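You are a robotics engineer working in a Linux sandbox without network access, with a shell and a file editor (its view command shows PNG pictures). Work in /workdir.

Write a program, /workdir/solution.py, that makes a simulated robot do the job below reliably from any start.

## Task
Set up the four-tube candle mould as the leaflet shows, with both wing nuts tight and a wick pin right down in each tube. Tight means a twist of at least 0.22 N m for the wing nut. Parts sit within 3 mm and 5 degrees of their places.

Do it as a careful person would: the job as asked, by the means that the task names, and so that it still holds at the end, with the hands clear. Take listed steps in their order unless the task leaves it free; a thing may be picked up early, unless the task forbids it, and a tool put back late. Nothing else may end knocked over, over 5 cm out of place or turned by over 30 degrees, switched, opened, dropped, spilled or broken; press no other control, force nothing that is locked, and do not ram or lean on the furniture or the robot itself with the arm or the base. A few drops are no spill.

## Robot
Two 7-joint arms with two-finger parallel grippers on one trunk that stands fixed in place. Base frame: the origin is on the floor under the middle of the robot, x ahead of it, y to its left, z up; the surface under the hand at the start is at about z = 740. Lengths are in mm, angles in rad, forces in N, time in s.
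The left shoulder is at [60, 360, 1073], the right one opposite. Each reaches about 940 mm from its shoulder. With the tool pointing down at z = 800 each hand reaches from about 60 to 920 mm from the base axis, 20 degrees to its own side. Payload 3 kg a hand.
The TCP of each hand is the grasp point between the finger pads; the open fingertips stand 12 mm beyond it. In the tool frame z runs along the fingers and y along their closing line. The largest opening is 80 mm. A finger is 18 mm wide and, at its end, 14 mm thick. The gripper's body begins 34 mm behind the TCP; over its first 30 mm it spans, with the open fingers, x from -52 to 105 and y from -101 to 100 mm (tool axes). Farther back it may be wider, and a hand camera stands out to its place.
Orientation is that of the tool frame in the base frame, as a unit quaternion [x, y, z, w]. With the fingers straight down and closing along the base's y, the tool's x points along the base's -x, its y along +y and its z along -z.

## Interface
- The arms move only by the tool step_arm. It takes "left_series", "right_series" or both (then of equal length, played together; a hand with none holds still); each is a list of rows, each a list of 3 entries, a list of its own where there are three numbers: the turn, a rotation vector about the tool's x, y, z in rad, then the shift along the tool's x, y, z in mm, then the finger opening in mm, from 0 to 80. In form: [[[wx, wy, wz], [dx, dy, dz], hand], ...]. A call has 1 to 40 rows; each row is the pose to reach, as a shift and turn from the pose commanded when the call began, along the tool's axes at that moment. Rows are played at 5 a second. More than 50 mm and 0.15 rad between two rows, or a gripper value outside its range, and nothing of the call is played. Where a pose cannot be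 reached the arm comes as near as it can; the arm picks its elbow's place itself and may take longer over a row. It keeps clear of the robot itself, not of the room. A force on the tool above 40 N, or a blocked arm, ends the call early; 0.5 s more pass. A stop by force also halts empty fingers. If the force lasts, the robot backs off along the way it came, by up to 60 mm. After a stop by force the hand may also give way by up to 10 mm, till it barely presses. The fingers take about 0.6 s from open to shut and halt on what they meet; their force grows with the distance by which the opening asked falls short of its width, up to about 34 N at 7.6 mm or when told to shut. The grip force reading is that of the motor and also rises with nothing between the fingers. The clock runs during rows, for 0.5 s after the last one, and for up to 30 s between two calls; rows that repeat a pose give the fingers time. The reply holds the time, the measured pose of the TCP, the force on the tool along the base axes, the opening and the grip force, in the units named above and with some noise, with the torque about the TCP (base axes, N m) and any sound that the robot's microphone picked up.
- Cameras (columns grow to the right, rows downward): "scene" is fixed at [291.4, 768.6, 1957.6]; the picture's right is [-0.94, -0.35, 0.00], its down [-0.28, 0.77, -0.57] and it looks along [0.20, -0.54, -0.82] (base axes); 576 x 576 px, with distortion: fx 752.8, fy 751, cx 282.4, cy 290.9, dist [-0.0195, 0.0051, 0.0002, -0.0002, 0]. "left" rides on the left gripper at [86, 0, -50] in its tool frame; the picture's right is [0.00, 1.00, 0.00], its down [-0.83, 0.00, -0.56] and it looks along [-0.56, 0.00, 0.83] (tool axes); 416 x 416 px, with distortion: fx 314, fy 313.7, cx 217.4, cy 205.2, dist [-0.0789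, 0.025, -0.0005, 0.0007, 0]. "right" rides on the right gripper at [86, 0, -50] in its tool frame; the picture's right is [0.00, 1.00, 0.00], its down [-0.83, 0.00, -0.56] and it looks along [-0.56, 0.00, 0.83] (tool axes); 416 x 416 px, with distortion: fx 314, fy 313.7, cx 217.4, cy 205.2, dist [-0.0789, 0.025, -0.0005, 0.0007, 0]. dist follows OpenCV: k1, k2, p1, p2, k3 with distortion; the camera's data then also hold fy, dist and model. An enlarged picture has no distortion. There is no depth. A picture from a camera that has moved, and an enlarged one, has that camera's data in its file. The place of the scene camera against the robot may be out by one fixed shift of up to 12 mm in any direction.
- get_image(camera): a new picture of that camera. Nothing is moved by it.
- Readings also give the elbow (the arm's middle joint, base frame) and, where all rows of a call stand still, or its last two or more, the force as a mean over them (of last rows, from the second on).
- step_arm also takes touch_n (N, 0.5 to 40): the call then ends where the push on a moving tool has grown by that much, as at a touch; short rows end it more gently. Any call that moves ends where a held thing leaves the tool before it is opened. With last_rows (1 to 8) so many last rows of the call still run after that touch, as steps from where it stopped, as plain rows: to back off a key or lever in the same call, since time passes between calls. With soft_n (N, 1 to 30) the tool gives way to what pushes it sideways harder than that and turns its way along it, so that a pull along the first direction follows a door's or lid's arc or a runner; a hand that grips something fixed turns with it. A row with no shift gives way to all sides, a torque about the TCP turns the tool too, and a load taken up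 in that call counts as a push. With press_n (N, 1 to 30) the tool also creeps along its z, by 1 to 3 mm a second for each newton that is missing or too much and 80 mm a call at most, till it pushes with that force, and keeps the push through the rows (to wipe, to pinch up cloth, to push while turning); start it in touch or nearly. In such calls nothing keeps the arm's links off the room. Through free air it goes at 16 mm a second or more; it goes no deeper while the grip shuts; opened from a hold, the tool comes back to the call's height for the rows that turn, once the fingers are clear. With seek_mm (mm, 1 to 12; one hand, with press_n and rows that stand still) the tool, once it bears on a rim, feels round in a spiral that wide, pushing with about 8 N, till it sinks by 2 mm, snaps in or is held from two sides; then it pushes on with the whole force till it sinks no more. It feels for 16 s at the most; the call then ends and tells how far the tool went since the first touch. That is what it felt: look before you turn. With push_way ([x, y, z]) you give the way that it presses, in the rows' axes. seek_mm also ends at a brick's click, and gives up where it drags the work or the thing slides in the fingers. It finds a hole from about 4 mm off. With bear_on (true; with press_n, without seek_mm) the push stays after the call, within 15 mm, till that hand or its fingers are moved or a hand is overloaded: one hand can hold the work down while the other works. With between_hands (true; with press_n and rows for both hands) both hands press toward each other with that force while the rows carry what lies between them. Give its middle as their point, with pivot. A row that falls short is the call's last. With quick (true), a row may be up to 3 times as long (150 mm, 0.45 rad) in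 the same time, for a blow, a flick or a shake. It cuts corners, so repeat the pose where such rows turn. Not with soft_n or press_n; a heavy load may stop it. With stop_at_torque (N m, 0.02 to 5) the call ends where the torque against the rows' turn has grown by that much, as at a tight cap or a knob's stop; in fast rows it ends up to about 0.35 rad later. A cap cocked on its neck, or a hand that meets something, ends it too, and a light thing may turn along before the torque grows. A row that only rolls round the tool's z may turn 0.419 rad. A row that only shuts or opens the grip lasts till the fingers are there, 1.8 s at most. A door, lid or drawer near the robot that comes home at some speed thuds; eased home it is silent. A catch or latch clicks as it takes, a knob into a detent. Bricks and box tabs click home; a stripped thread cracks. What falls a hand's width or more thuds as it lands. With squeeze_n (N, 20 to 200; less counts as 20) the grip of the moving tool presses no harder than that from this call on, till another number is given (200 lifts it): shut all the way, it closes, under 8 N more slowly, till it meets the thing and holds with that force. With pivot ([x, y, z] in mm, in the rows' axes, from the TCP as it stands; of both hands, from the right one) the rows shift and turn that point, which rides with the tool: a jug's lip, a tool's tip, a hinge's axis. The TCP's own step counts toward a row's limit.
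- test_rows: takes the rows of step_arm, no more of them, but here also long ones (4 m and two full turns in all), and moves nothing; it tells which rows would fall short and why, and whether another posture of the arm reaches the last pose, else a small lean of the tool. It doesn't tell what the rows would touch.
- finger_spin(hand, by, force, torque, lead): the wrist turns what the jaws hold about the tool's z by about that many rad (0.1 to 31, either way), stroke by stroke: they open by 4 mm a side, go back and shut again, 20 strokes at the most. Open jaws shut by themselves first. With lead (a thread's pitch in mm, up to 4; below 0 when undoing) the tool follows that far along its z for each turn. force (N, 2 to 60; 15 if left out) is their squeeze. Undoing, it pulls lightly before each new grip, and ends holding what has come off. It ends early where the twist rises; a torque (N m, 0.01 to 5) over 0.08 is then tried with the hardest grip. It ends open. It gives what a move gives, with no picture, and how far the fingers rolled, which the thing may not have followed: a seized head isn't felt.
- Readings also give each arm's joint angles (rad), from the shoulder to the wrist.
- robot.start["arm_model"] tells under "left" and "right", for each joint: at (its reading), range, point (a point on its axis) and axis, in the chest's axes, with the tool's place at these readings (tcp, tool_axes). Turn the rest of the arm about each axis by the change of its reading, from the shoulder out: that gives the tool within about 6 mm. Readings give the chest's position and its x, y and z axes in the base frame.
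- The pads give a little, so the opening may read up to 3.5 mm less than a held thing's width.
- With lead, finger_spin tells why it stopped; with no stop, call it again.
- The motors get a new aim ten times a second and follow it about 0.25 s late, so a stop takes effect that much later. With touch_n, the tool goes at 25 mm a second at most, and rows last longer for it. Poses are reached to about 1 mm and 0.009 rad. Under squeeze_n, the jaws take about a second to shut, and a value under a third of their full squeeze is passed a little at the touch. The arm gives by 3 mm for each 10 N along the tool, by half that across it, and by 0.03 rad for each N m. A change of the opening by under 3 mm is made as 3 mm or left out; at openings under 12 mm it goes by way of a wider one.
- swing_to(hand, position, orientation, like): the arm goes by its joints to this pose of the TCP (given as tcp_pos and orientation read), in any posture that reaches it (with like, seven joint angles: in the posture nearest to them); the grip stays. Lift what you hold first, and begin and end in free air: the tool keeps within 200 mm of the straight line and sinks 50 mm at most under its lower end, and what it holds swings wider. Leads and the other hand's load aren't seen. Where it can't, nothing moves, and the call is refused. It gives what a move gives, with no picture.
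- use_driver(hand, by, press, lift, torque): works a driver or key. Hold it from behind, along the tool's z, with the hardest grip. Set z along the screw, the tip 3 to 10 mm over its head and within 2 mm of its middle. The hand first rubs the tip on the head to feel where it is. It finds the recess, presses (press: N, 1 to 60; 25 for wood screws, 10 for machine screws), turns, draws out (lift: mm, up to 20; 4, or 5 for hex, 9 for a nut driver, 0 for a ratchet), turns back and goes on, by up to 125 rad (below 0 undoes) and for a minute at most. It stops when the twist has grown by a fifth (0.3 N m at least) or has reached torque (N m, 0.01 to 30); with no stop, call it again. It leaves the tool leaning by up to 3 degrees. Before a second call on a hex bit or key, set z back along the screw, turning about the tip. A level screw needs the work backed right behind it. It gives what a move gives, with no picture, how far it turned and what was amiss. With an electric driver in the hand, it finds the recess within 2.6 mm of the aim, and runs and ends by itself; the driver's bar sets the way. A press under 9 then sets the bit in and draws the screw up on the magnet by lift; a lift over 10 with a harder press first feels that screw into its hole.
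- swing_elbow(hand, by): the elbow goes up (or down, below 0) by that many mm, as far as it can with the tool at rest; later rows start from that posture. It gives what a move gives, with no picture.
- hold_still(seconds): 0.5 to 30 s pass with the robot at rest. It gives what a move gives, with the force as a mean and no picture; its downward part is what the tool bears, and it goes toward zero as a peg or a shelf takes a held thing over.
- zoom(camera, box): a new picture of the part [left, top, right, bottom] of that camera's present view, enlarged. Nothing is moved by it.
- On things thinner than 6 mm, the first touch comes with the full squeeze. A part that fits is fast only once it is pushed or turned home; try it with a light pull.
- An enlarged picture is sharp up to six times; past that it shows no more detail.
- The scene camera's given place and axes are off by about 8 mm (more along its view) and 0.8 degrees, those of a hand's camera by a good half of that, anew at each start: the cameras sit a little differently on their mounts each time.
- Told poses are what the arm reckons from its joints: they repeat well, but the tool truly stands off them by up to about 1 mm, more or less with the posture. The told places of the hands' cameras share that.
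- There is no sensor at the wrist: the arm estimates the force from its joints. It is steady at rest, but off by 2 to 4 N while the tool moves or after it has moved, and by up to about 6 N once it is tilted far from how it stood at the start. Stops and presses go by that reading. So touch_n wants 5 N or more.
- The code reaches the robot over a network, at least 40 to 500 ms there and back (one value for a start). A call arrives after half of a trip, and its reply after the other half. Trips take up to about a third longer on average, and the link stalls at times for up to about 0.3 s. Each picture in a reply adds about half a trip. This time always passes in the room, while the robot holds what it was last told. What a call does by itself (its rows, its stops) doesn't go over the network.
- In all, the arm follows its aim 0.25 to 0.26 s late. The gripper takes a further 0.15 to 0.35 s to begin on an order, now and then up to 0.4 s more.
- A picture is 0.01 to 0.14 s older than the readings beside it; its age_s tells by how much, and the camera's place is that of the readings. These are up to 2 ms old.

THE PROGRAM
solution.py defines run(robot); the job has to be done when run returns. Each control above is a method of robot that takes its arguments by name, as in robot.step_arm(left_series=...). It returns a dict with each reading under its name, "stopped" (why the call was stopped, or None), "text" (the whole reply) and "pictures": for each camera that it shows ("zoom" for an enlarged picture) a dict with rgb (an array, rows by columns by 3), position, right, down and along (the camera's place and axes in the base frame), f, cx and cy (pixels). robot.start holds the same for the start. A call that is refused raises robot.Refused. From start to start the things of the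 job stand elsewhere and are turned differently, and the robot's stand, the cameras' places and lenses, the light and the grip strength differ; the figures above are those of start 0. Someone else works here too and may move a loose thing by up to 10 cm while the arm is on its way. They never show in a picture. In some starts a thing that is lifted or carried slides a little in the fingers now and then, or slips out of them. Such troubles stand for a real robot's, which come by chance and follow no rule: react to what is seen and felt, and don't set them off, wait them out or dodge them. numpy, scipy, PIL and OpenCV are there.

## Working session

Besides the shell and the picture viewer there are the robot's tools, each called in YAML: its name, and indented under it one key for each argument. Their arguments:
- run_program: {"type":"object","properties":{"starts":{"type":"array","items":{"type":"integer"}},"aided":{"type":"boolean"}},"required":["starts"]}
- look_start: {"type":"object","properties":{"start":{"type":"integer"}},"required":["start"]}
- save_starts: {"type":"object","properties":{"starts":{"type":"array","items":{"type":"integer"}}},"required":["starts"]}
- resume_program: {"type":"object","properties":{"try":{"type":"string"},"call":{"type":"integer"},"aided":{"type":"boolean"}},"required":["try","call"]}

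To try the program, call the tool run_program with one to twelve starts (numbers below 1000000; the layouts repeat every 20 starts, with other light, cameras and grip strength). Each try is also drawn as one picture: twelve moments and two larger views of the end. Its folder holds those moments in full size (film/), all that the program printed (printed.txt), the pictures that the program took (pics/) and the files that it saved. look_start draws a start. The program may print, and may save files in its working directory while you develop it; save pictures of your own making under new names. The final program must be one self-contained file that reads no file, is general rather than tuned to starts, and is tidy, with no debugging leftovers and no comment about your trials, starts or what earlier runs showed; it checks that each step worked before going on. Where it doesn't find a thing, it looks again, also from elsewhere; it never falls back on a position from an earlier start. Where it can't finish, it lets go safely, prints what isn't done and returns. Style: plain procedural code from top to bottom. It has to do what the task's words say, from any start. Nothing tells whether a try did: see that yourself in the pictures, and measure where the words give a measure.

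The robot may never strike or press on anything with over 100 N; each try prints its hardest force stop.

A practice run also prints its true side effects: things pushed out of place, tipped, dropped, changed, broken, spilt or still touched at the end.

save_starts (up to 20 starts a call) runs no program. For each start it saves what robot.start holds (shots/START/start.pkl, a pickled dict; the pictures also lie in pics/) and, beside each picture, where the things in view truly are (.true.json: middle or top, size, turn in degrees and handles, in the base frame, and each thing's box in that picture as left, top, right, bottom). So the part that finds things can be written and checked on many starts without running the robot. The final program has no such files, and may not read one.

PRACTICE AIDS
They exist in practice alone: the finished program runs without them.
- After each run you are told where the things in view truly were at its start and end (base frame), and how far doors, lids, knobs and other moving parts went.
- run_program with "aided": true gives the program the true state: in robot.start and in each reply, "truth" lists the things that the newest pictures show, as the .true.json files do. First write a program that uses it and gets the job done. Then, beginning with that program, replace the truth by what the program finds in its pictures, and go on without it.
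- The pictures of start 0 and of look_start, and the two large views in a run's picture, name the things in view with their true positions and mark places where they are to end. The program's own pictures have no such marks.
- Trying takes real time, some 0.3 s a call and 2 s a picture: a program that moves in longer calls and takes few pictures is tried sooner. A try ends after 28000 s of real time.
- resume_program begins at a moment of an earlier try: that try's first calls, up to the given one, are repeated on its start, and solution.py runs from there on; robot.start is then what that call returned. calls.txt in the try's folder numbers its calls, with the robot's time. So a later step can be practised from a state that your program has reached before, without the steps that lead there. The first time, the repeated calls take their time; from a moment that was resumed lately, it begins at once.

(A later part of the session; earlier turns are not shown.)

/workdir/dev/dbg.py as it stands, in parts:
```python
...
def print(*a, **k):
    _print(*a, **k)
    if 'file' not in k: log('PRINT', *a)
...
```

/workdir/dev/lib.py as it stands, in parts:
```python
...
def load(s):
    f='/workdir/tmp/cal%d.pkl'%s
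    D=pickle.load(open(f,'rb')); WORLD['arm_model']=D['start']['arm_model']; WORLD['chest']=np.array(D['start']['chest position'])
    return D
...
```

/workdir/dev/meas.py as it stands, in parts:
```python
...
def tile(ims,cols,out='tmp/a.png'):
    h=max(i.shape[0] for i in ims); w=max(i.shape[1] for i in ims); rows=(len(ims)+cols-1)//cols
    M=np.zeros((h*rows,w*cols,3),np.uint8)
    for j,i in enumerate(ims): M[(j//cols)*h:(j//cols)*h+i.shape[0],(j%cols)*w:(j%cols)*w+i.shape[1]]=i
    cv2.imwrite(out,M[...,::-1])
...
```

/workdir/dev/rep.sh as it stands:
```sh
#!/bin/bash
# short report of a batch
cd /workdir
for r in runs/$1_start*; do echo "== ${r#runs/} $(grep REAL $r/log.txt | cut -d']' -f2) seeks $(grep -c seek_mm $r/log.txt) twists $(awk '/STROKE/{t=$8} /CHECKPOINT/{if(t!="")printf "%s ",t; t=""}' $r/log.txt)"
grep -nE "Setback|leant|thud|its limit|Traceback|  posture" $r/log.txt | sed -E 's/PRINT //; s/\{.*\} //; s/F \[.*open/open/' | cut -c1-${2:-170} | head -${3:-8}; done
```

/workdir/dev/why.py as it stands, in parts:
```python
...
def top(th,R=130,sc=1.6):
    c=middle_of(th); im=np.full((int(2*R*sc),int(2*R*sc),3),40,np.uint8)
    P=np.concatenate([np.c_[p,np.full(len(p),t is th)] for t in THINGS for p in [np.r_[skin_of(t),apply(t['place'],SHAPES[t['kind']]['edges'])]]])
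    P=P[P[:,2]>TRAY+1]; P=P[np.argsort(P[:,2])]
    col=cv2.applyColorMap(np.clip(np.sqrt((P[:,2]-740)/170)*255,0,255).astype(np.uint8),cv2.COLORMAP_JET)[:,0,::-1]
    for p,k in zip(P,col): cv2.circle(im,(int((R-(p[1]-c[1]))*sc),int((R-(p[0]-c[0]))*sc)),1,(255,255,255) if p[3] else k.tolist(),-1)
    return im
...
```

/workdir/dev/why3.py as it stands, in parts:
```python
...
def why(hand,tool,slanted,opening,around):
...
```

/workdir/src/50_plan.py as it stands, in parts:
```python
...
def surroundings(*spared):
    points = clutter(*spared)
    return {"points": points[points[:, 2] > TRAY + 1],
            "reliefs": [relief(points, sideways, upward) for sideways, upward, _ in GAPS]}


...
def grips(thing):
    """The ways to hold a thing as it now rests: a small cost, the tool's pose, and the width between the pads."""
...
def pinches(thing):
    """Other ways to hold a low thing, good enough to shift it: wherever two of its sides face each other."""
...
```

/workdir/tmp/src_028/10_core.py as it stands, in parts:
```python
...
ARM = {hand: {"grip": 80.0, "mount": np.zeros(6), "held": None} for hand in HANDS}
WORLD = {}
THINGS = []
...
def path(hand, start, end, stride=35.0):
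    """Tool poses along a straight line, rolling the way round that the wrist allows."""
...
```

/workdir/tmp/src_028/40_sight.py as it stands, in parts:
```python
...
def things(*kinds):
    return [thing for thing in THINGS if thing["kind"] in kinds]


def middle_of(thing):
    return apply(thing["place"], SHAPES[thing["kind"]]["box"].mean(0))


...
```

```bash
cd /workdir; dev/rep.sh 029 150 3; cat dev/why.py dev/why3.py; for s in 74 63 65 76; do ls runs/029_start$s/none*; done; grep -hE "INJECT" -A3 runs/029_start*/log.txt | grep INJECT; 
```

```text
== 029_start63  REAL 4299 s, cpu 949 s seeks 0 twists 0.65 0.76 
38:[52 140] step_arm l pos [431.6 197.5 981.3] open 36.2 | heard: thud
41:[56 146] Setback: the former slipped out of the fingers
140:[182 411] step_arm l pos [ 584.8  154.6 1017.4] open 40.7 | heard: thud
== 029_start65  REAL 3439 s, cpu 762 s seeks 1 twists 0.55 
17:[28 78] Setback: the former is no longer where it was seen
182:[235 565] step_arm r pos [512.  -93.1 950. ] open 23.8 | heard: thud
185:[239 568] Setback: the spacer slipped out of the fingers
== 029_start69  REAL 4328 s, cpu 829 s seeks 1 twists 0.48 0.51 
71:[90 248]    posture left [518.5 389.5 808.6] [-0.79  0.48  0.47  2.34 -2.22 -0.05  1.56] [-0.28  0.38  0.    2.65 -0.7  -0.33  0.17]
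75:[94 256]    posture left [519.7 388.9 797.5] [-0.84  0.52  0.52  2.34 -2.23 -0.01  1.55] [-0.25  0.42  0.    2.65 -0.6  -0.36  0.1 ]
77:[95 261]    posture left [ 517.4  389.  1175.7] [-2.16  0.9   2.28  2.41 -0.73  1.04  0.22] [-0.1  -0.54  0.    2.46  0.19  0.84 -0.46]
== 029_start74  REAL 3575 s, cpu 810 s seeks 1 twists 0.47 
20:[31 89] step_arm l pos [414.2 480.6 935.4] open 0.0 | heard: thud stopped in row 6 (left hand): the held thing left the tool; the commanded pose is
21:[31 89] GO FAILED [413.53 480.61 976.89] miss [-9.14  0.04 40.48] [-0.07 -0.36  0.01] [-0.31 -0.19 -0.02  2.64 -0.02  0.89 -0.05] left joints allow
22:[31 89] Setback: the left hand did not get through (stopped in row 6 (left hand): the held thing left the tool; the commanded pose is now the measu
== 029_start76  REAL 9902 s, cpu 3286 s seeks 1 twists 
39:[51 144] Setback: the left hand did not get through (stopped in row 4 (left hand): the held thing left the tool; the commanded pose is now the meas
56:[78 214] step_arm l pos [497.5 276.7 995.8] open 36.2 | heard: thud
61:[84 225] Setback: the former slipped out of the fingers
== 029_start78  REAL 4104 s, cpu 845 s seeks 2 twists 0.50 0.52 
59:[79 213] Setback: the former slipped out of the fingers
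241:[323 836] step_arm r pos [552.4 -81.3 936.3] open 25.0 | heard: thud
245:[328 844] Setback: the spacer slipped out of the fingers
== 029_start79  REAL 4563 s, cpu 925 s seeks 1 twists 0.45 0.57 
21:[32 88] step_arm l pos [455.7 404.5 977.1] open 36.0 | heard: thud
25:[37 98] Setback: the former slipped out of the fingers
126:[185 437] step_arm l pos [510.9 278.2 915.1] open 34.7 | heard: thud
import sys; sys.path.insert(0,'dev')
from lib import *
from collections import Counter
def why(hand,tool,slanted,opening,around):
    points = apply(tool, hand_skin(opening))
    floor = np.where(hand_skin(opening)[:, 2] > -9, floor_at(tool[:3, 3]) + 0.8, TRAY + 3)
    run_in = RUN_IN * way_out(tool, slanted)
    if (points[:, 2] < floor).any(): return 'floor'
    if not in_room(points + slanted * run_in): return 'room'
    if np.isinf(gap_cost(tool, slanted, opening, around)): return 'gap'
    a=posture(hand,tool)
    if a is None: return 'ik'
    if posture(hand, shifted(tool, run_in), a) is None: return 'ik2'
    return 'ok' if np.isfinite(pose_cost(hand,tool,slanted,opening,around,99)) else 'arm'
def top(th,R=130,sc=1.6):
    c=middle_of(th); im=np.full((int(2*R*sc),int(2*R*sc),3),40,np.uint8)
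    P=np.concatenate([np.c_[p,np.full(len(p),t is th)] for t in THINGS for p in [np.r_[skin_of(t),apply(t['place'],SHAPES[t['kind']]['edges'])]]])
    P=P[P[:,2]>TRAY+1]; P=P[np.argsort(P[:,2])]
    col=cv2.applyColorMap(np.clip(np.sqrt((P[:,2]-740)/170)*255,0,255).astype(np.uint8),cv2.COLORMAP_JET)[:,0,::-1]
    for p,k in zip(P,col): cv2.circle(im,(int((R-(p[1]-c[1]))*sc),int((R-(p[0]-c[0]))*sc)),1,(255,255,255) if p[3] else k.tolist(),-1)
    return im
if __name__=='__main__':
    ims=[]
    for tag in sys.argv[1:]:
        s=int(''.join(c for c in tag if c.isdigit())); kind=tag.lstrip('0123456789'); load(s); THINGS[:]=pickle.load(open('tmp/stuck%s.pkl'%tag,'rb'))
        th=[t for t in things(kind) if 'seat' not in t]; th=sorted(th,key=upright)[0]; around=surroundings(th); C=Counter()
        for e,tool,w in grips(th):
            for sl in (False,True): C[why('right',tool,sl,int(w)+8,around)]+=1
        print(tag,middle_of(th),'zmin %.1f'%skin_of(th)[:,2].min(),'floor',floor_at(middle_of(th)),'grip pt',apply(th['place'],[0,0,HOLDS[kind][0][1]]),dict(C))
        im=top(th); cv2.putText(im,tag,(5,20),0,0.7,(255,255,255),2); ims.append(im)
    tile(ims,4)
import sys; sys.path.insert(0,'dev')
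from lib import *
from why import top
def state(run,n):
    S=pickle.load(open('runs/%s/state_%04d.pkl'%(run,n),'rb')); ARM.update(S['ARM']); WORLD.update(S['WORLD']); THINGS[:]=S['THINGS']
def why(hand,tool,slanted,opening,around):
    points = apply(tool, hand_skin(opening))
    floor = np.where(hand_skin(opening)[:, 2] > -9, floor_at(tool[:3, 3]) + 0.8, TRAY + 3)
    run_in = RUN_IN * way_out(tool, slanted)
    if (points[:, 2] < floor).any(): return 'floor'
    if not in_room(points + slanted * run_in): return 'room'
    if np.isinf(gap_cost(tool, slanted, opening, around)): return 'gap'
    a=posture(hand,tool,None,0.4)
    if a is None: return 'ik'
    if posture(hand, shifted(tool, run_in), a,0.4) is None: return 'ik2'
    c=pose_cost(hand,tool,slanted,opening,around,99)
    return c if np.isfinite(c) else 'arm'
def show(th,tool,opening,R=70,sc=3.5):
    im=top(th,R,sc); c=middle_of(th); p=apply(tool,hand_skin(opening)[hand_skin(opening)[:,2]>8])
    for q in p: cv2.circle(im,(int((R-(q[1]-c[1]))*sc),int((R-(q[0]-c[0]))*sc)),1,(255,0,255),-1)
    return im
runs/029_start74/none_0476.pkl
runs/029_start74/none_0497.pkl
runs/029_start63/none_0240.pkl
runs/029_start63/none_0262.pkl
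runs/029_start65/none_0370.pkl
runs/029_start65/none_0391.pkl
runs/029_start76/none_0675.pkl
runs/029_start76/none_0820.pkl
runs/029_start76/none_2683.pkl
runs/029_start76/none_2820.pkl
[51 139] INJECT DROP former [429.05 199.14 963.53]
[181 409] INJECT DROP tube [584.59 156.09 973.73]
[361 878] INJECT DROP spacer [ 484.21 -258.88  774.84]
[848 1826] INJECT DROP pin [561.41 -35.58 905.51]
[234 563] INJECT DROP spacer [511.92 -91.87 942.14]
[268 644] INJECT DROP spacer [ 508.3  -143.78  937.55]
[456 1135] INJECT DROP nut [ 508.41 -220.9   781.35]
[490 1195] INJECT DROP nut [ 512.42 -139.97  936.97]
[114 301] INJECT DROP former [563.59 122.26 892.  ]
[188 441] INJECT DROP tube [579.48 302.51 831.44]
[251 570] INJECT DROP tube [672.81 406.   830.54]
[400 882] INJECT DROP tube [686.   208.53 968.24]
[57 161] INJECT DROP former [435.73 303.52 960.95]
[182 497] INJECT DROP former [416.32 224.89 955.67]
[402 1072] INJECT DROP spacer [ 423.59 -161.83  774.54]
[541 1398] INJECT DROP nut [ 439.07 -139.48  920.1 ]
[77 213] INJECT DROP former [497.34 274.54 977.74]
[207 556] INJECT DROP former [461.54 304.18 902.39]
[485 1222] INJECT DROP tube [677.11 297.3  827.73]
[2543 5914] INJECT DROP trough [ 489.3  -155.5   922.68]
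[73 204] INJECT DROP former [612.08 333.14 838.29]
[322 834] INJECT DROP spacer [551.92 -78.27 927.86]
[673 1498] INJECT DROP pin [ 550.6  -303.01  899.46]
[786 1781] INJECT DROP pin [ 446.24 -303.54  900.18]
[31 86] INJECT DROP former [453.75 404.5  959.15]
[184 436] INJECT DROP former [510.89 278.35 897.14]
[521 1251] INJECT DROP spacer [ 570.84 -171.1   919.3 ]
[586 1371] INJECT DROP spacer [ 571.21 -171.41  917.11]
```

```bash
cd /workdir && cat src/30_parts.py src/45_search.py
```

```text
# ---------------------------------------------------------------- the shapes of the things

def lathe(profile, colour, x=0.0):
    """A turned piece: a polygon of (radius, height) round an upright axis. Colour None cuts it out."""
    return {"outline": np.array(profile, float), "colour": colour, "place": pose([x, 0, 0]), "span": None}


def rod(radius, low, high, colour, x=0.0):
    return lathe([(0, low), (radius, low), (radius, high), (0, high)], colour, x)


def plate(xs, ys, span, colour, corner=0.0):
    """A level rectangle with rounded corners, between two heights."""
    outline = []
    for k, (i, j) in enumerate(((1, 1), (0, 1), (0, 0), (1, 0))):
        angles = np.radians(90 * k + np.linspace(0, 90, 4 if corner else 1))
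        centre = np.array([xs[i] + corner * (1 - 2 * i), ys[j] + corner * (1 - 2 * j)])
        outline += list(centre + corner * np.c_[np.cos(angles), np.sin(angles)])
    return {"outline": np.array(outline), "colour": colour, "place": np.eye(4), "span": span}


def fin(outline, thickness, colour):
    """An upright polygon of (x, height)."""
    return {"outline": np.array(outline, float), "colour": colour, "place": pose([0, 0, 0], turn([1, 0, 0], 90)),
            "span": (-thickness / 2, thickness / 2)}


def within(outline, u, v):
    odd = np.zeros(np.shape(u), bool)
    for (u0, v0), (u1, v1) in zip(outline, np.roll(outline, -1, 0)):
        if v0 != v1:
            odd ^= ((v0 > v) != (v1 > v)) & (u < u0 + (v - v0) * (u1 - u0) / (v1 - v0))
    return odd


def solid_at(pieces, points):
    solid = np.zeros(points.shape[:-1], bool)
    for piece in pieces:
        x, y, z = np.moveaxis(apply(np.linalg.inv(piece["place"]), points), -1, 0)
        if piece["span"] is None:
            inside = within(piece["outline"], np.hypot(x, y), z)
        else:
            inside = within(piece["outline"], x, y) & (z > piece["span"][0]) & (z < piece["span"][1])
        solid = solid | inside if piece["colour"] else solid & ~inside
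    return solid


def along_outline(outline, spacing):
    """Points along a polygon, and its direction at each."""
    points, ways = [], []
    for start, end in zip(outline, np.roll(outline, -1, 0)):
        count = int(np.ceil(np.linalg.norm(end - start) / spacing))
        points += [start + (end - start) * (k + 0.5) / count for k in range(count)]
        ways += [unit(end - start)] * count
    return np.array(points), np.array(ways)


def ring(radius, height, spacing):
    count = max(int(2 * np.pi * radius / spacing), 10)
    angles = 2 * np.pi * np.arange(count) / count
    return (np.c_[radius * np.cos(angles), radius * np.sin(angles), np.full(count, height)],
            np.c_[-np.sin(angles), np.cos(angles), np.zeros(count)])


def piece_edges(piece, spacing, eye=None):
    """Points on a piece's edges with their directions; with an eye, also on its round sides' outlines."""
    outline, place = piece["outline"], piece["place"]
    if piece["span"] is None:
        curves = [ring(radius, height, spacing) for radius, height in outline if radius > 0]
        for (radius, low), (other, high) in zip(outline, np.roll(outline, -1, 0)):
            if eye is not None and piece["colour"] and radius == other > 0 and high > low:
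                gaze = eye[:2] - place[:2, 3]
                heights = np.arange(low + spacing / 2, high, spacing)
                for side in (-1, 1):
                    angle = np.radians(heading(gaze)) + side * np.arccos(min(radius / (np.hypot(*gaze) + 1e-6), 1))
                    line = heights[:, None] * UP + radius * np.array([np.cos(angle), np.sin(angle), 0])
                    curves.append((line, 0 * line + UP))
    else:
        points, ways = along_outline(outline, spacing)
        curves = [(np.c_[points, np.full(len(points), level)], np.c_[ways, np.zeros(len(ways))])
                  for level in piece["span"]]
    points, ways = (np.concatenate(column) for column in zip(*curves))
    return apply(place, points), ways @ place[:3, :3].T


def piece_skin(piece, spacing):
    """Points spread over a piece's surface."""
    rim, _ = along_outline(piece["outline"], spacing)
    if piece["span"] is None:
        points = [ring(radius, height, spacing)[0] for radius, height in rim if radius > 0]
    else:
        low, high = piece["span"]
        lines = [np.arange(a + spacing / 2, b, spacing) for a, b in zip(rim.min(0), rim.max(0))]
        grid, levels = np.stack(np.meshgrid(*lines), -1), np.linspace(low, high, int((high - low) / spacing) + 2)
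        face = grid[within(piece["outline"], grid[..., 0], grid[..., 1])]
        points = [np.c_[face, np.full(len(face), level)] for level in (low, high)]
        points += [np.c_[rim, np.full(len(rim), level)] for level in levels]
    return apply(piece["place"], np.concatenate(points))


def shape(pieces, spacing):
    """A thing's pieces, with points on its surface, the colour at each, and a box round it."""
    cuts = [dict(piece, colour="any") for piece in pieces if not piece["colour"]]
    skins = [(piece_skin(piece, 1.5 * spacing), piece["colour"]) for piece in pieces if piece["colour"]]
    skin = np.concatenate([points for points, _ in skins])
    colours = np.concatenate([[colour] * len(points) for points, colour in skins])
    kept = ~solid_at(cuts, skin - 0.01 * UP) & ~solid_at(cuts, skin + 0.01 * UP)
    edges = np.concatenate([piece_edges(piece, 1.5)[0] for piece in pieces])
    return {"pieces": pieces, "spacing": spacing, "skin": skin[kept], "colours": colours[kept], "edges": edges,
            "box": np.array([edges.min(0), edges.max(0)])}


SLOTS = (-78.0, -26.0, 26.0, 78.0)
STUDS = (-125.0, 125.0)
WING = np.array([(7.5, 2), (16, 5), (20.6, 12.7), (20.6, 20.4), (17, 23), (12.6, 20.6), (6.5, 12)])

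SHAPES = {
    "frame": shape(
        [plate((-140, 140), (-42.5, 42.5), (0, 14), "green", 7)]
        + [lathe([(0, 6), (20.5, 6), (20.5, 12), (21.9, 14), (0, 14)], None, x) for x in SLOTS]
        + [lathe([(0, 14), (7, 14), (7, 128), (4, 128), (4, 161.8), (2.9, 162.8), (0, 162.8)], "any", x)
           for x in STUDS], 3.0),
    "former": shape([lathe([(1.9, 0), (20, 0), (20, 18), (14.65, 18), (14.65, 27), (12.85, 30), (11.8, 30), (1.9, 18)],
                           "red")], 1.8),
    "tube": shape([lathe([(14.95, 0), (17, 0), (17, 110), (14.95, 110)], "steel")], 2.0),
    "trough": shape(
        [plate((-138, 138), (-28, 28), (0, 9.2), "grey", 7), plate((-107, 107), (-28, 28), (9.2, 24.6), "grey"),
         plate((-104, 104), (-25, 25), (9.2, 24.6), None)]
        + [lathe([(0, 0), (17.4, 0), (17.4, 6), (14.4, 6), (14.4, 8), (15.4, 9.2), (0, 9.2)], None, x) for x in SLOTS]
        + [lathe([(0, 0), (4.8, 0), (4.8, 8), (5.8, 9.2), (0, 9.2)], None, x) for x in STUDS], 3.0),
    "spacer": shape([lathe([(5.6, 0), (9, 0), (9, 17), (5.6, 17), (4.5, 15.9), (4.5, 1.1)], "white")], 1.2),
    "nut": shape([lathe([(4.3, 0), (8, 0), (8, 12), (4.3, 12)], "brass"),
                  fin(WING, 3.8, "brass"), fin(WING * [-1, 1], 3.8, "brass")], 1.2),
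    "pin": shape([lathe([(0, 3.4), (6.5, 3.4), (6.5, 29), (5, 31.5), (0, 31.5)], "dark"), rod(1.5, -121.5, -3.5, "any"),
                  plate((-18.8, 18.8), (-2.5, 2.5), (0, 3.4), "brass"),
                  fin([(-11, -3.5), (11, -3.5), (14, 0), (-14, 0)], 5, "brass")], 1.5),
    "block": shape([plate((-112.5, 112.5), (-23, 23), (0, 44), "wood", 4)], 4.0),
    "left tray": shape([plate((-150, 150), (-125, 125), (0, 12), "teal", 19),
                        plate((-145, 145), (-120, 120), (4, 12), None, 14)], 4.0),
    "right tray": shape([plate((-160, 160), (-125, 125), (0, 12), "teal", 19),
                         plate((-155, 155), (-120, 120), (4, 12), None, 14)], 4.0),
    "leaflet": shape([dict(plate((0, 305), (-210, 210), (-1, 0), "white"),
                           place=pose([0, 0, 4], turn([0, 1, 0], -60)))], 6.0),
}


# ---------------------------------------------------------------- finding things

def rest(height, tip, yaws, slack, cue=(-999, 999)):
    """One way to lie on the table: the origin's height, the turn about x, the yaws to try, how far such a guess
    may be off, and between which of its own heights the thing is best told."""
    return {"place": pose([0, 0, height], turn([1, 0, 0], tip)), "yaws": yaws, "slack": slack, "cue": cue}


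FLOOR = (TABLE + TRAY) / 2
ROUND, HALF, FULL = [0], range(0, 180, 3), range(0, 360, 15)
RESTS = {
    "frame": [rest(TABLE, 0, HALF, (2, 2, 0.5, 0, 0, 2), (0, 15))],
    "leaflet": [rest(TABLE, 0, range(-30, 31, 2), (3, 6, 0.5, 0, 0, 1.5), (0, 22))],
    "left tray": [rest(TABLE, 0, HALF, (2, 2, 0.3, 0, 0, 2))],
    "right tray": [rest(TABLE, 0, HALF, (2, 2, 0.3, 0, 0, 2))],
    "block": [rest(TRAY, 0, HALF, (2, 2, 1, 0, 0, 2))],
    "trough": [rest(FLOOR, 0, HALF, (2, 2, 2, 0, 0, 2))],
    "former": [rest(FLOOR, 0, ROUND, (2, 2, 2, 0, 0, 0)), rest(FLOOR + 20, 90, FULL, (2, 2, 2, 0, 0, 8)),
               rest(FLOOR + 26.4, 121, FULL, (2, 2, 2, 3, 3, 8)), rest(FLOOR + 30, 180, ROUND, (2, 2, 2, 0, 0, 0))],
    "tube": [rest(FLOOR, 0, ROUND, (2, 2, 2, 0, 0, 0)), rest(FLOOR + 17, 90, range(0, 180, 6), (3, 3, 2, 2, 2, 3))],
    "spacer": [rest(FLOOR, 0, ROUND, (2, 2, 2, 0, 0, 0)), rest(FLOOR + 9, 90, range(0, 180, 20), (2, 2, 2, 0, 0, 10))],
    "nut": [rest(FLOOR, 0, range(0, 180, 15), (2, 2, 2, 0, 0, 8)), rest(FLOOR + 8, 90, FULL, (2, 2, 2, 6, 6, 8))],
    "pin": [rest(TRAY + 129, 0, range(0, 180, 15), (2, 2, 3, 1.5, 1.5, 8), (-5, 99)),
            rest(TABLE + 9, 90, range(0, 360, 10), (2, 2, 3, 7, 7, 5), (-50, 99)),
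            rest(TABLE + 17, 90, range(0, 360, 10), (2, 2, 3, 7, 7, 5), (-50, 99)),
            rest(TABLE + 154, 0, range(0, 180, 15), (2, 2, 4, 4, 4, 8), (-5, 99))],
}


def table_map(views, middle, half):
    """A chart of a part of the table, whose layers are made from the views as they are needed."""
    xs, ys = (centre + np.arange(-reach, reach + 1.0, 2.0) for centre, reach in zip(middle, half))
    hidden = np.zeros((len(ys), len(xs)), bool)
    for leaflet in things("leaflet"):
        points = np.stack(np.broadcast_arrays(xs, ys[:, None], 0), -1)
        x, y, _ = np.moveaxis(apply(np.linalg.inv(leaflet["place"]), points), -1, 0)
        hidden = (x > -5) & (np.abs(y) < 205)
    return {"views": views, "xs": xs, "ys": ys, "open": ~hidden, "layers": {}}


def layer(chart, height, colour):
    """What the views agree on at one height: a colour's sureness, or for None the edges."""
    if (height, colour) not in chart["layers"]:
        total, count = 0.0, 1.0
        for view in chart["views"]:
            image = colour_map(view, colour) if colour else view["rgb"]
            flat, seen = flattened(view, cv2.GaussianBlur(image, (0, 0), 0.5), chart["xs"], chart["ys"], height)
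            if seen.any():
                seen = cv2.erode(seen.astype(np.float32), np.ones((3, 3)))[..., None]
                total = total + seen * (flat[..., None] if colour else edge_map(flat, 0.6, 1.0))
                count = count + seen
        blank = np.zeros((len(chart["ys"]), len(chart["xs"]), 1 if colour else 2), np.float32)
        chart["layers"][height, colour] = blank + total / count
    return chart["layers"][height, colour]


def cues(kind, resting):
    """Marks by which a resting thing is told from above: colour, points, their weight and, on edges, directions."""
    thing, (low, high) = {"kind": kind, "place": resting["place"]}, resting["cue"]
    eye = middle_of(thing) + 600 * UP

    def plain(points):
        heights = apply(np.linalg.inv(thing["place"]), points)[:, 2]
        sights = sum(unhidden(points, eye + 120 * rot_z(yaw)[0], [thing]) for yaw in (45, 135, 225, 315))
        return (sights >= 3) & (heights >= low) & (heights <= high)

    points, ways = edges_of(thing, eye)
    kept = plain(points) & (np.abs(ways[:, 2]) < 0.7)
    marks = [(None, points[kept], 1 / kept.sum(), ways[kept])]
    colours = set(SHAPES[kind]["colours"]) - {"any"}
    for colour in sorted(colours):
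        points = skin_of(thing)[SHAPES[kind]["colours"] == colour]
        points = points[plain(points)]
        marks.append((colour, points, 1 / len(colours) / len(points), None))
    return marks


def hints(chart, kind, resting, count):
    """The places at which the chart looks most like a thing that rests in this way."""
    marks = cues(kind, resting)
    best = np.full((len(chart["ys"]), len(chart["xs"])), -9.0)
    best_yaw = np.zeros(best.shape)
    for yaw in resting["yaws"]:
        edges, colours = np.zeros((2,) + best.shape, np.float32)
        for colour, points, weight, ways in marks:
            cells = np.rint(points @ rot_z(yaw).T / [2, 2, 8 if colour else 4]).astype(int)
            values = np.ones((len(points), 1)) if colour else edge_codes((ways @ rot_z(yaw).T)[:, :2])
            half = np.abs(cells[:, :2]).max()
            for level in np.unique(cells[:, 2]):
                here = cells[:, 2] == level
                field = layer(chart, level * (8 if colour else 4), colour)
                for channel in range(values.shape[1]):
                    kernel = np.zeros((2 * half + 1, 2 * half + 1), np.float32)
                    np.add.at(kernel, (cells[here, 1] + half, cells[here, 0] + half), weight * values[here, channel])
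                    total = colours if colour else edges
                    total += cv2.filter2D(field[..., channel], -1, kernel, borderType=cv2.BORDER_CONSTANT)
        score = edges * colours * chart["open"]
        best_yaw[score > best] = yaw
        best = np.maximum(best, score)
    rows, columns = np.nonzero(best == cv2.dilate(best, np.ones((11, 11))))
    order = np.argsort(-best[rows, columns])[:count]
    return [(best[row, column],
             pose([chart["xs"][column], chart["ys"][row], 0], rot_z(best_yaw[row, column])) @ resting["place"])
            for row, column in zip(rows[order], columns[order])]


def best_views(views, thing, count):
    """Those views that show most of a thing, and from nearest."""
    points = skin_of(thing)[::20]
    worth = [in_sight(view, project(view, points)).mean() / np.linalg.norm(view["camera"][:3, 3] - points.mean(0))
             for view in views]
    return [views[k] for k in np.argsort(worth)[::-1][:count] if worth[k] > 0]


def overlap(thing, other):
    """Whether two things would take up the same room."""
    points = apply(np.linalg.inv(other["place"]), skin_of(thing)[::3])
    low, high = SHAPES[other["kind"]]["box"]
    if thing["kind"] == other["kind"]:
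        return np.linalg.norm(skin_of(thing).mean(0) - skin_of(other).mean(0)) < 0.8 * (high - low).min() + 6
    points = points[((points > low) & (points < high)).all(1)]
    sunk = solid_at(SHAPES[other["kind"]]["pieces"], points + 2.5 * UP)
    return sunk.sum() > 0.02 * len(SHAPES[thing["kind"]]["skin"])


def depth_of(thing):
    """How far a thing, leaving aside a pin's thin rod, would reach into the table or tray under it."""
    points = skin_of(thing)[SHAPES[thing["kind"]]["colours"] != "any"]
    return floor_at(points.mean(0)) - points[:, 2].min()


def search(chart, kind, count):
    """Add up to so many things of a kind that the chart shows to the known ones, and return them."""
    likely, chosen = [], []
    for resting in RESTS[kind]:
        for hint, place in hints(chart, kind, resting, count + 3):
            thing = {"kind": kind, "place": place, "slack": resting["slack"]}
            views = best_views(chart["views"], thing, 5)
            fit(thing, views, resting["slack"])
            edges, sunk = support(thing, views), depth_of(thing)
            if kind in HOLDS and abs(sunk) < 4:
                thing["place"] = shifted(thing["place"], sunk * UP)
            possible = kind not in HOLDS or sunk < 5 and not any(
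                overlap(thing, other) for other in THINGS if (kind, other["kind"]) != ("pin", "block"))
            if possible and edges > 0.4 and colour_share(thing, views) > 0.24:
                likely.append((hint * edges, edges, thing))
        chosen = []
        for _, edges, thing in sorted(likely, key=lambda entry: -entry[0]):
            if len(chosen) < count and not any(overlap(thing, other) for _, other in chosen):
                chosen.append((edges, thing))
        if len(chosen) == count and min(edges for edges, _ in chosen) > 0.53:
            break
    THINGS.extend(thing for _, thing in chosen)
    return [thing for _, thing in chosen]
```

```bash
cd /workdir && export OMP_NUM_THREADS=1 OPENBLAS_NUM_THREADS=1 && cat > dev/v_none.py <<'EOF'
import sys; sys.path.insert(0,'dev')
from why3 import *
from collections import Counter
def none(f):
    S=pickle.load(open(f,'rb')); ARM.update(S['ARM']); WORLD.update(S['WORLD']); THINGS[:]=S['THINGS']; return S['kind'],S['x']
if __name__=='__main__':
    ims=[]
    for f in sys.argv[1:]:
        kind,x=none(f); ths=[t for t in things(kind) if 'seat' not in t]
        if not ths: print(f,'not known'); continue
        th=ths[0]; around=surroundings(th); C=Counter()
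        for e,tool,w in (grips(th)+pinches(th))[::7]:
            for sl in (False,True):
                r=why('left' if tool[1,3]>0 else 'right',tool,sl,int(w)+5,around); C[r if isinstance(r,str) else 'ok']+=1
        print(f,kind,middle_of(th),th['place'][:3,2],dict(C),[t['place'][:3,3] for t in things('leaflet')])
        ims.append(top(th,190,1.3))
    tile(ims,3)
EOF
python3 dev/v_none.py runs/029_start74/none_0476.pkl runs/029_start63/none_0240.pkl runs/029_start65/none_0370.pkl runs/029_start65/none_0391.pkl runs/029_start76/none_0675.pkl runs/029_start76/none_2683.pkl
```

```text
runs/029_start74/none_0476.pkl spacer [686.53  59.88 738.74] [ 0.97 -0.18  0.15] {'floor': 80, 'gap': 10} [array([674.32,  45.62, 740.09])]
runs/029_start63/none_0240.pkl tube [714.43  67.12 757.69] [ 0.02 -1.   -0.  ] {'floor': 22, 'gap': 910} [array([742.34, -72.78, 740.16])]
runs/029_start65/none_0370.pkl spacer [695.35 -38.05 739.08] [0.97 0.2  0.16] {'floor': 78, 'gap': 10} [array([690.22, -58.37, 740.18])]
runs/029_start65/none_0391.pkl spacer [ 740.16 -248.61  739.7 ] [0.97 0.21 0.15] {'floor': 76, 'gap': 18} [array([690.22, -58.37, 740.18])]
runs/029_start76/none_0675.pkl not known
runs/029_start76/none_2683.pkl not known
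```

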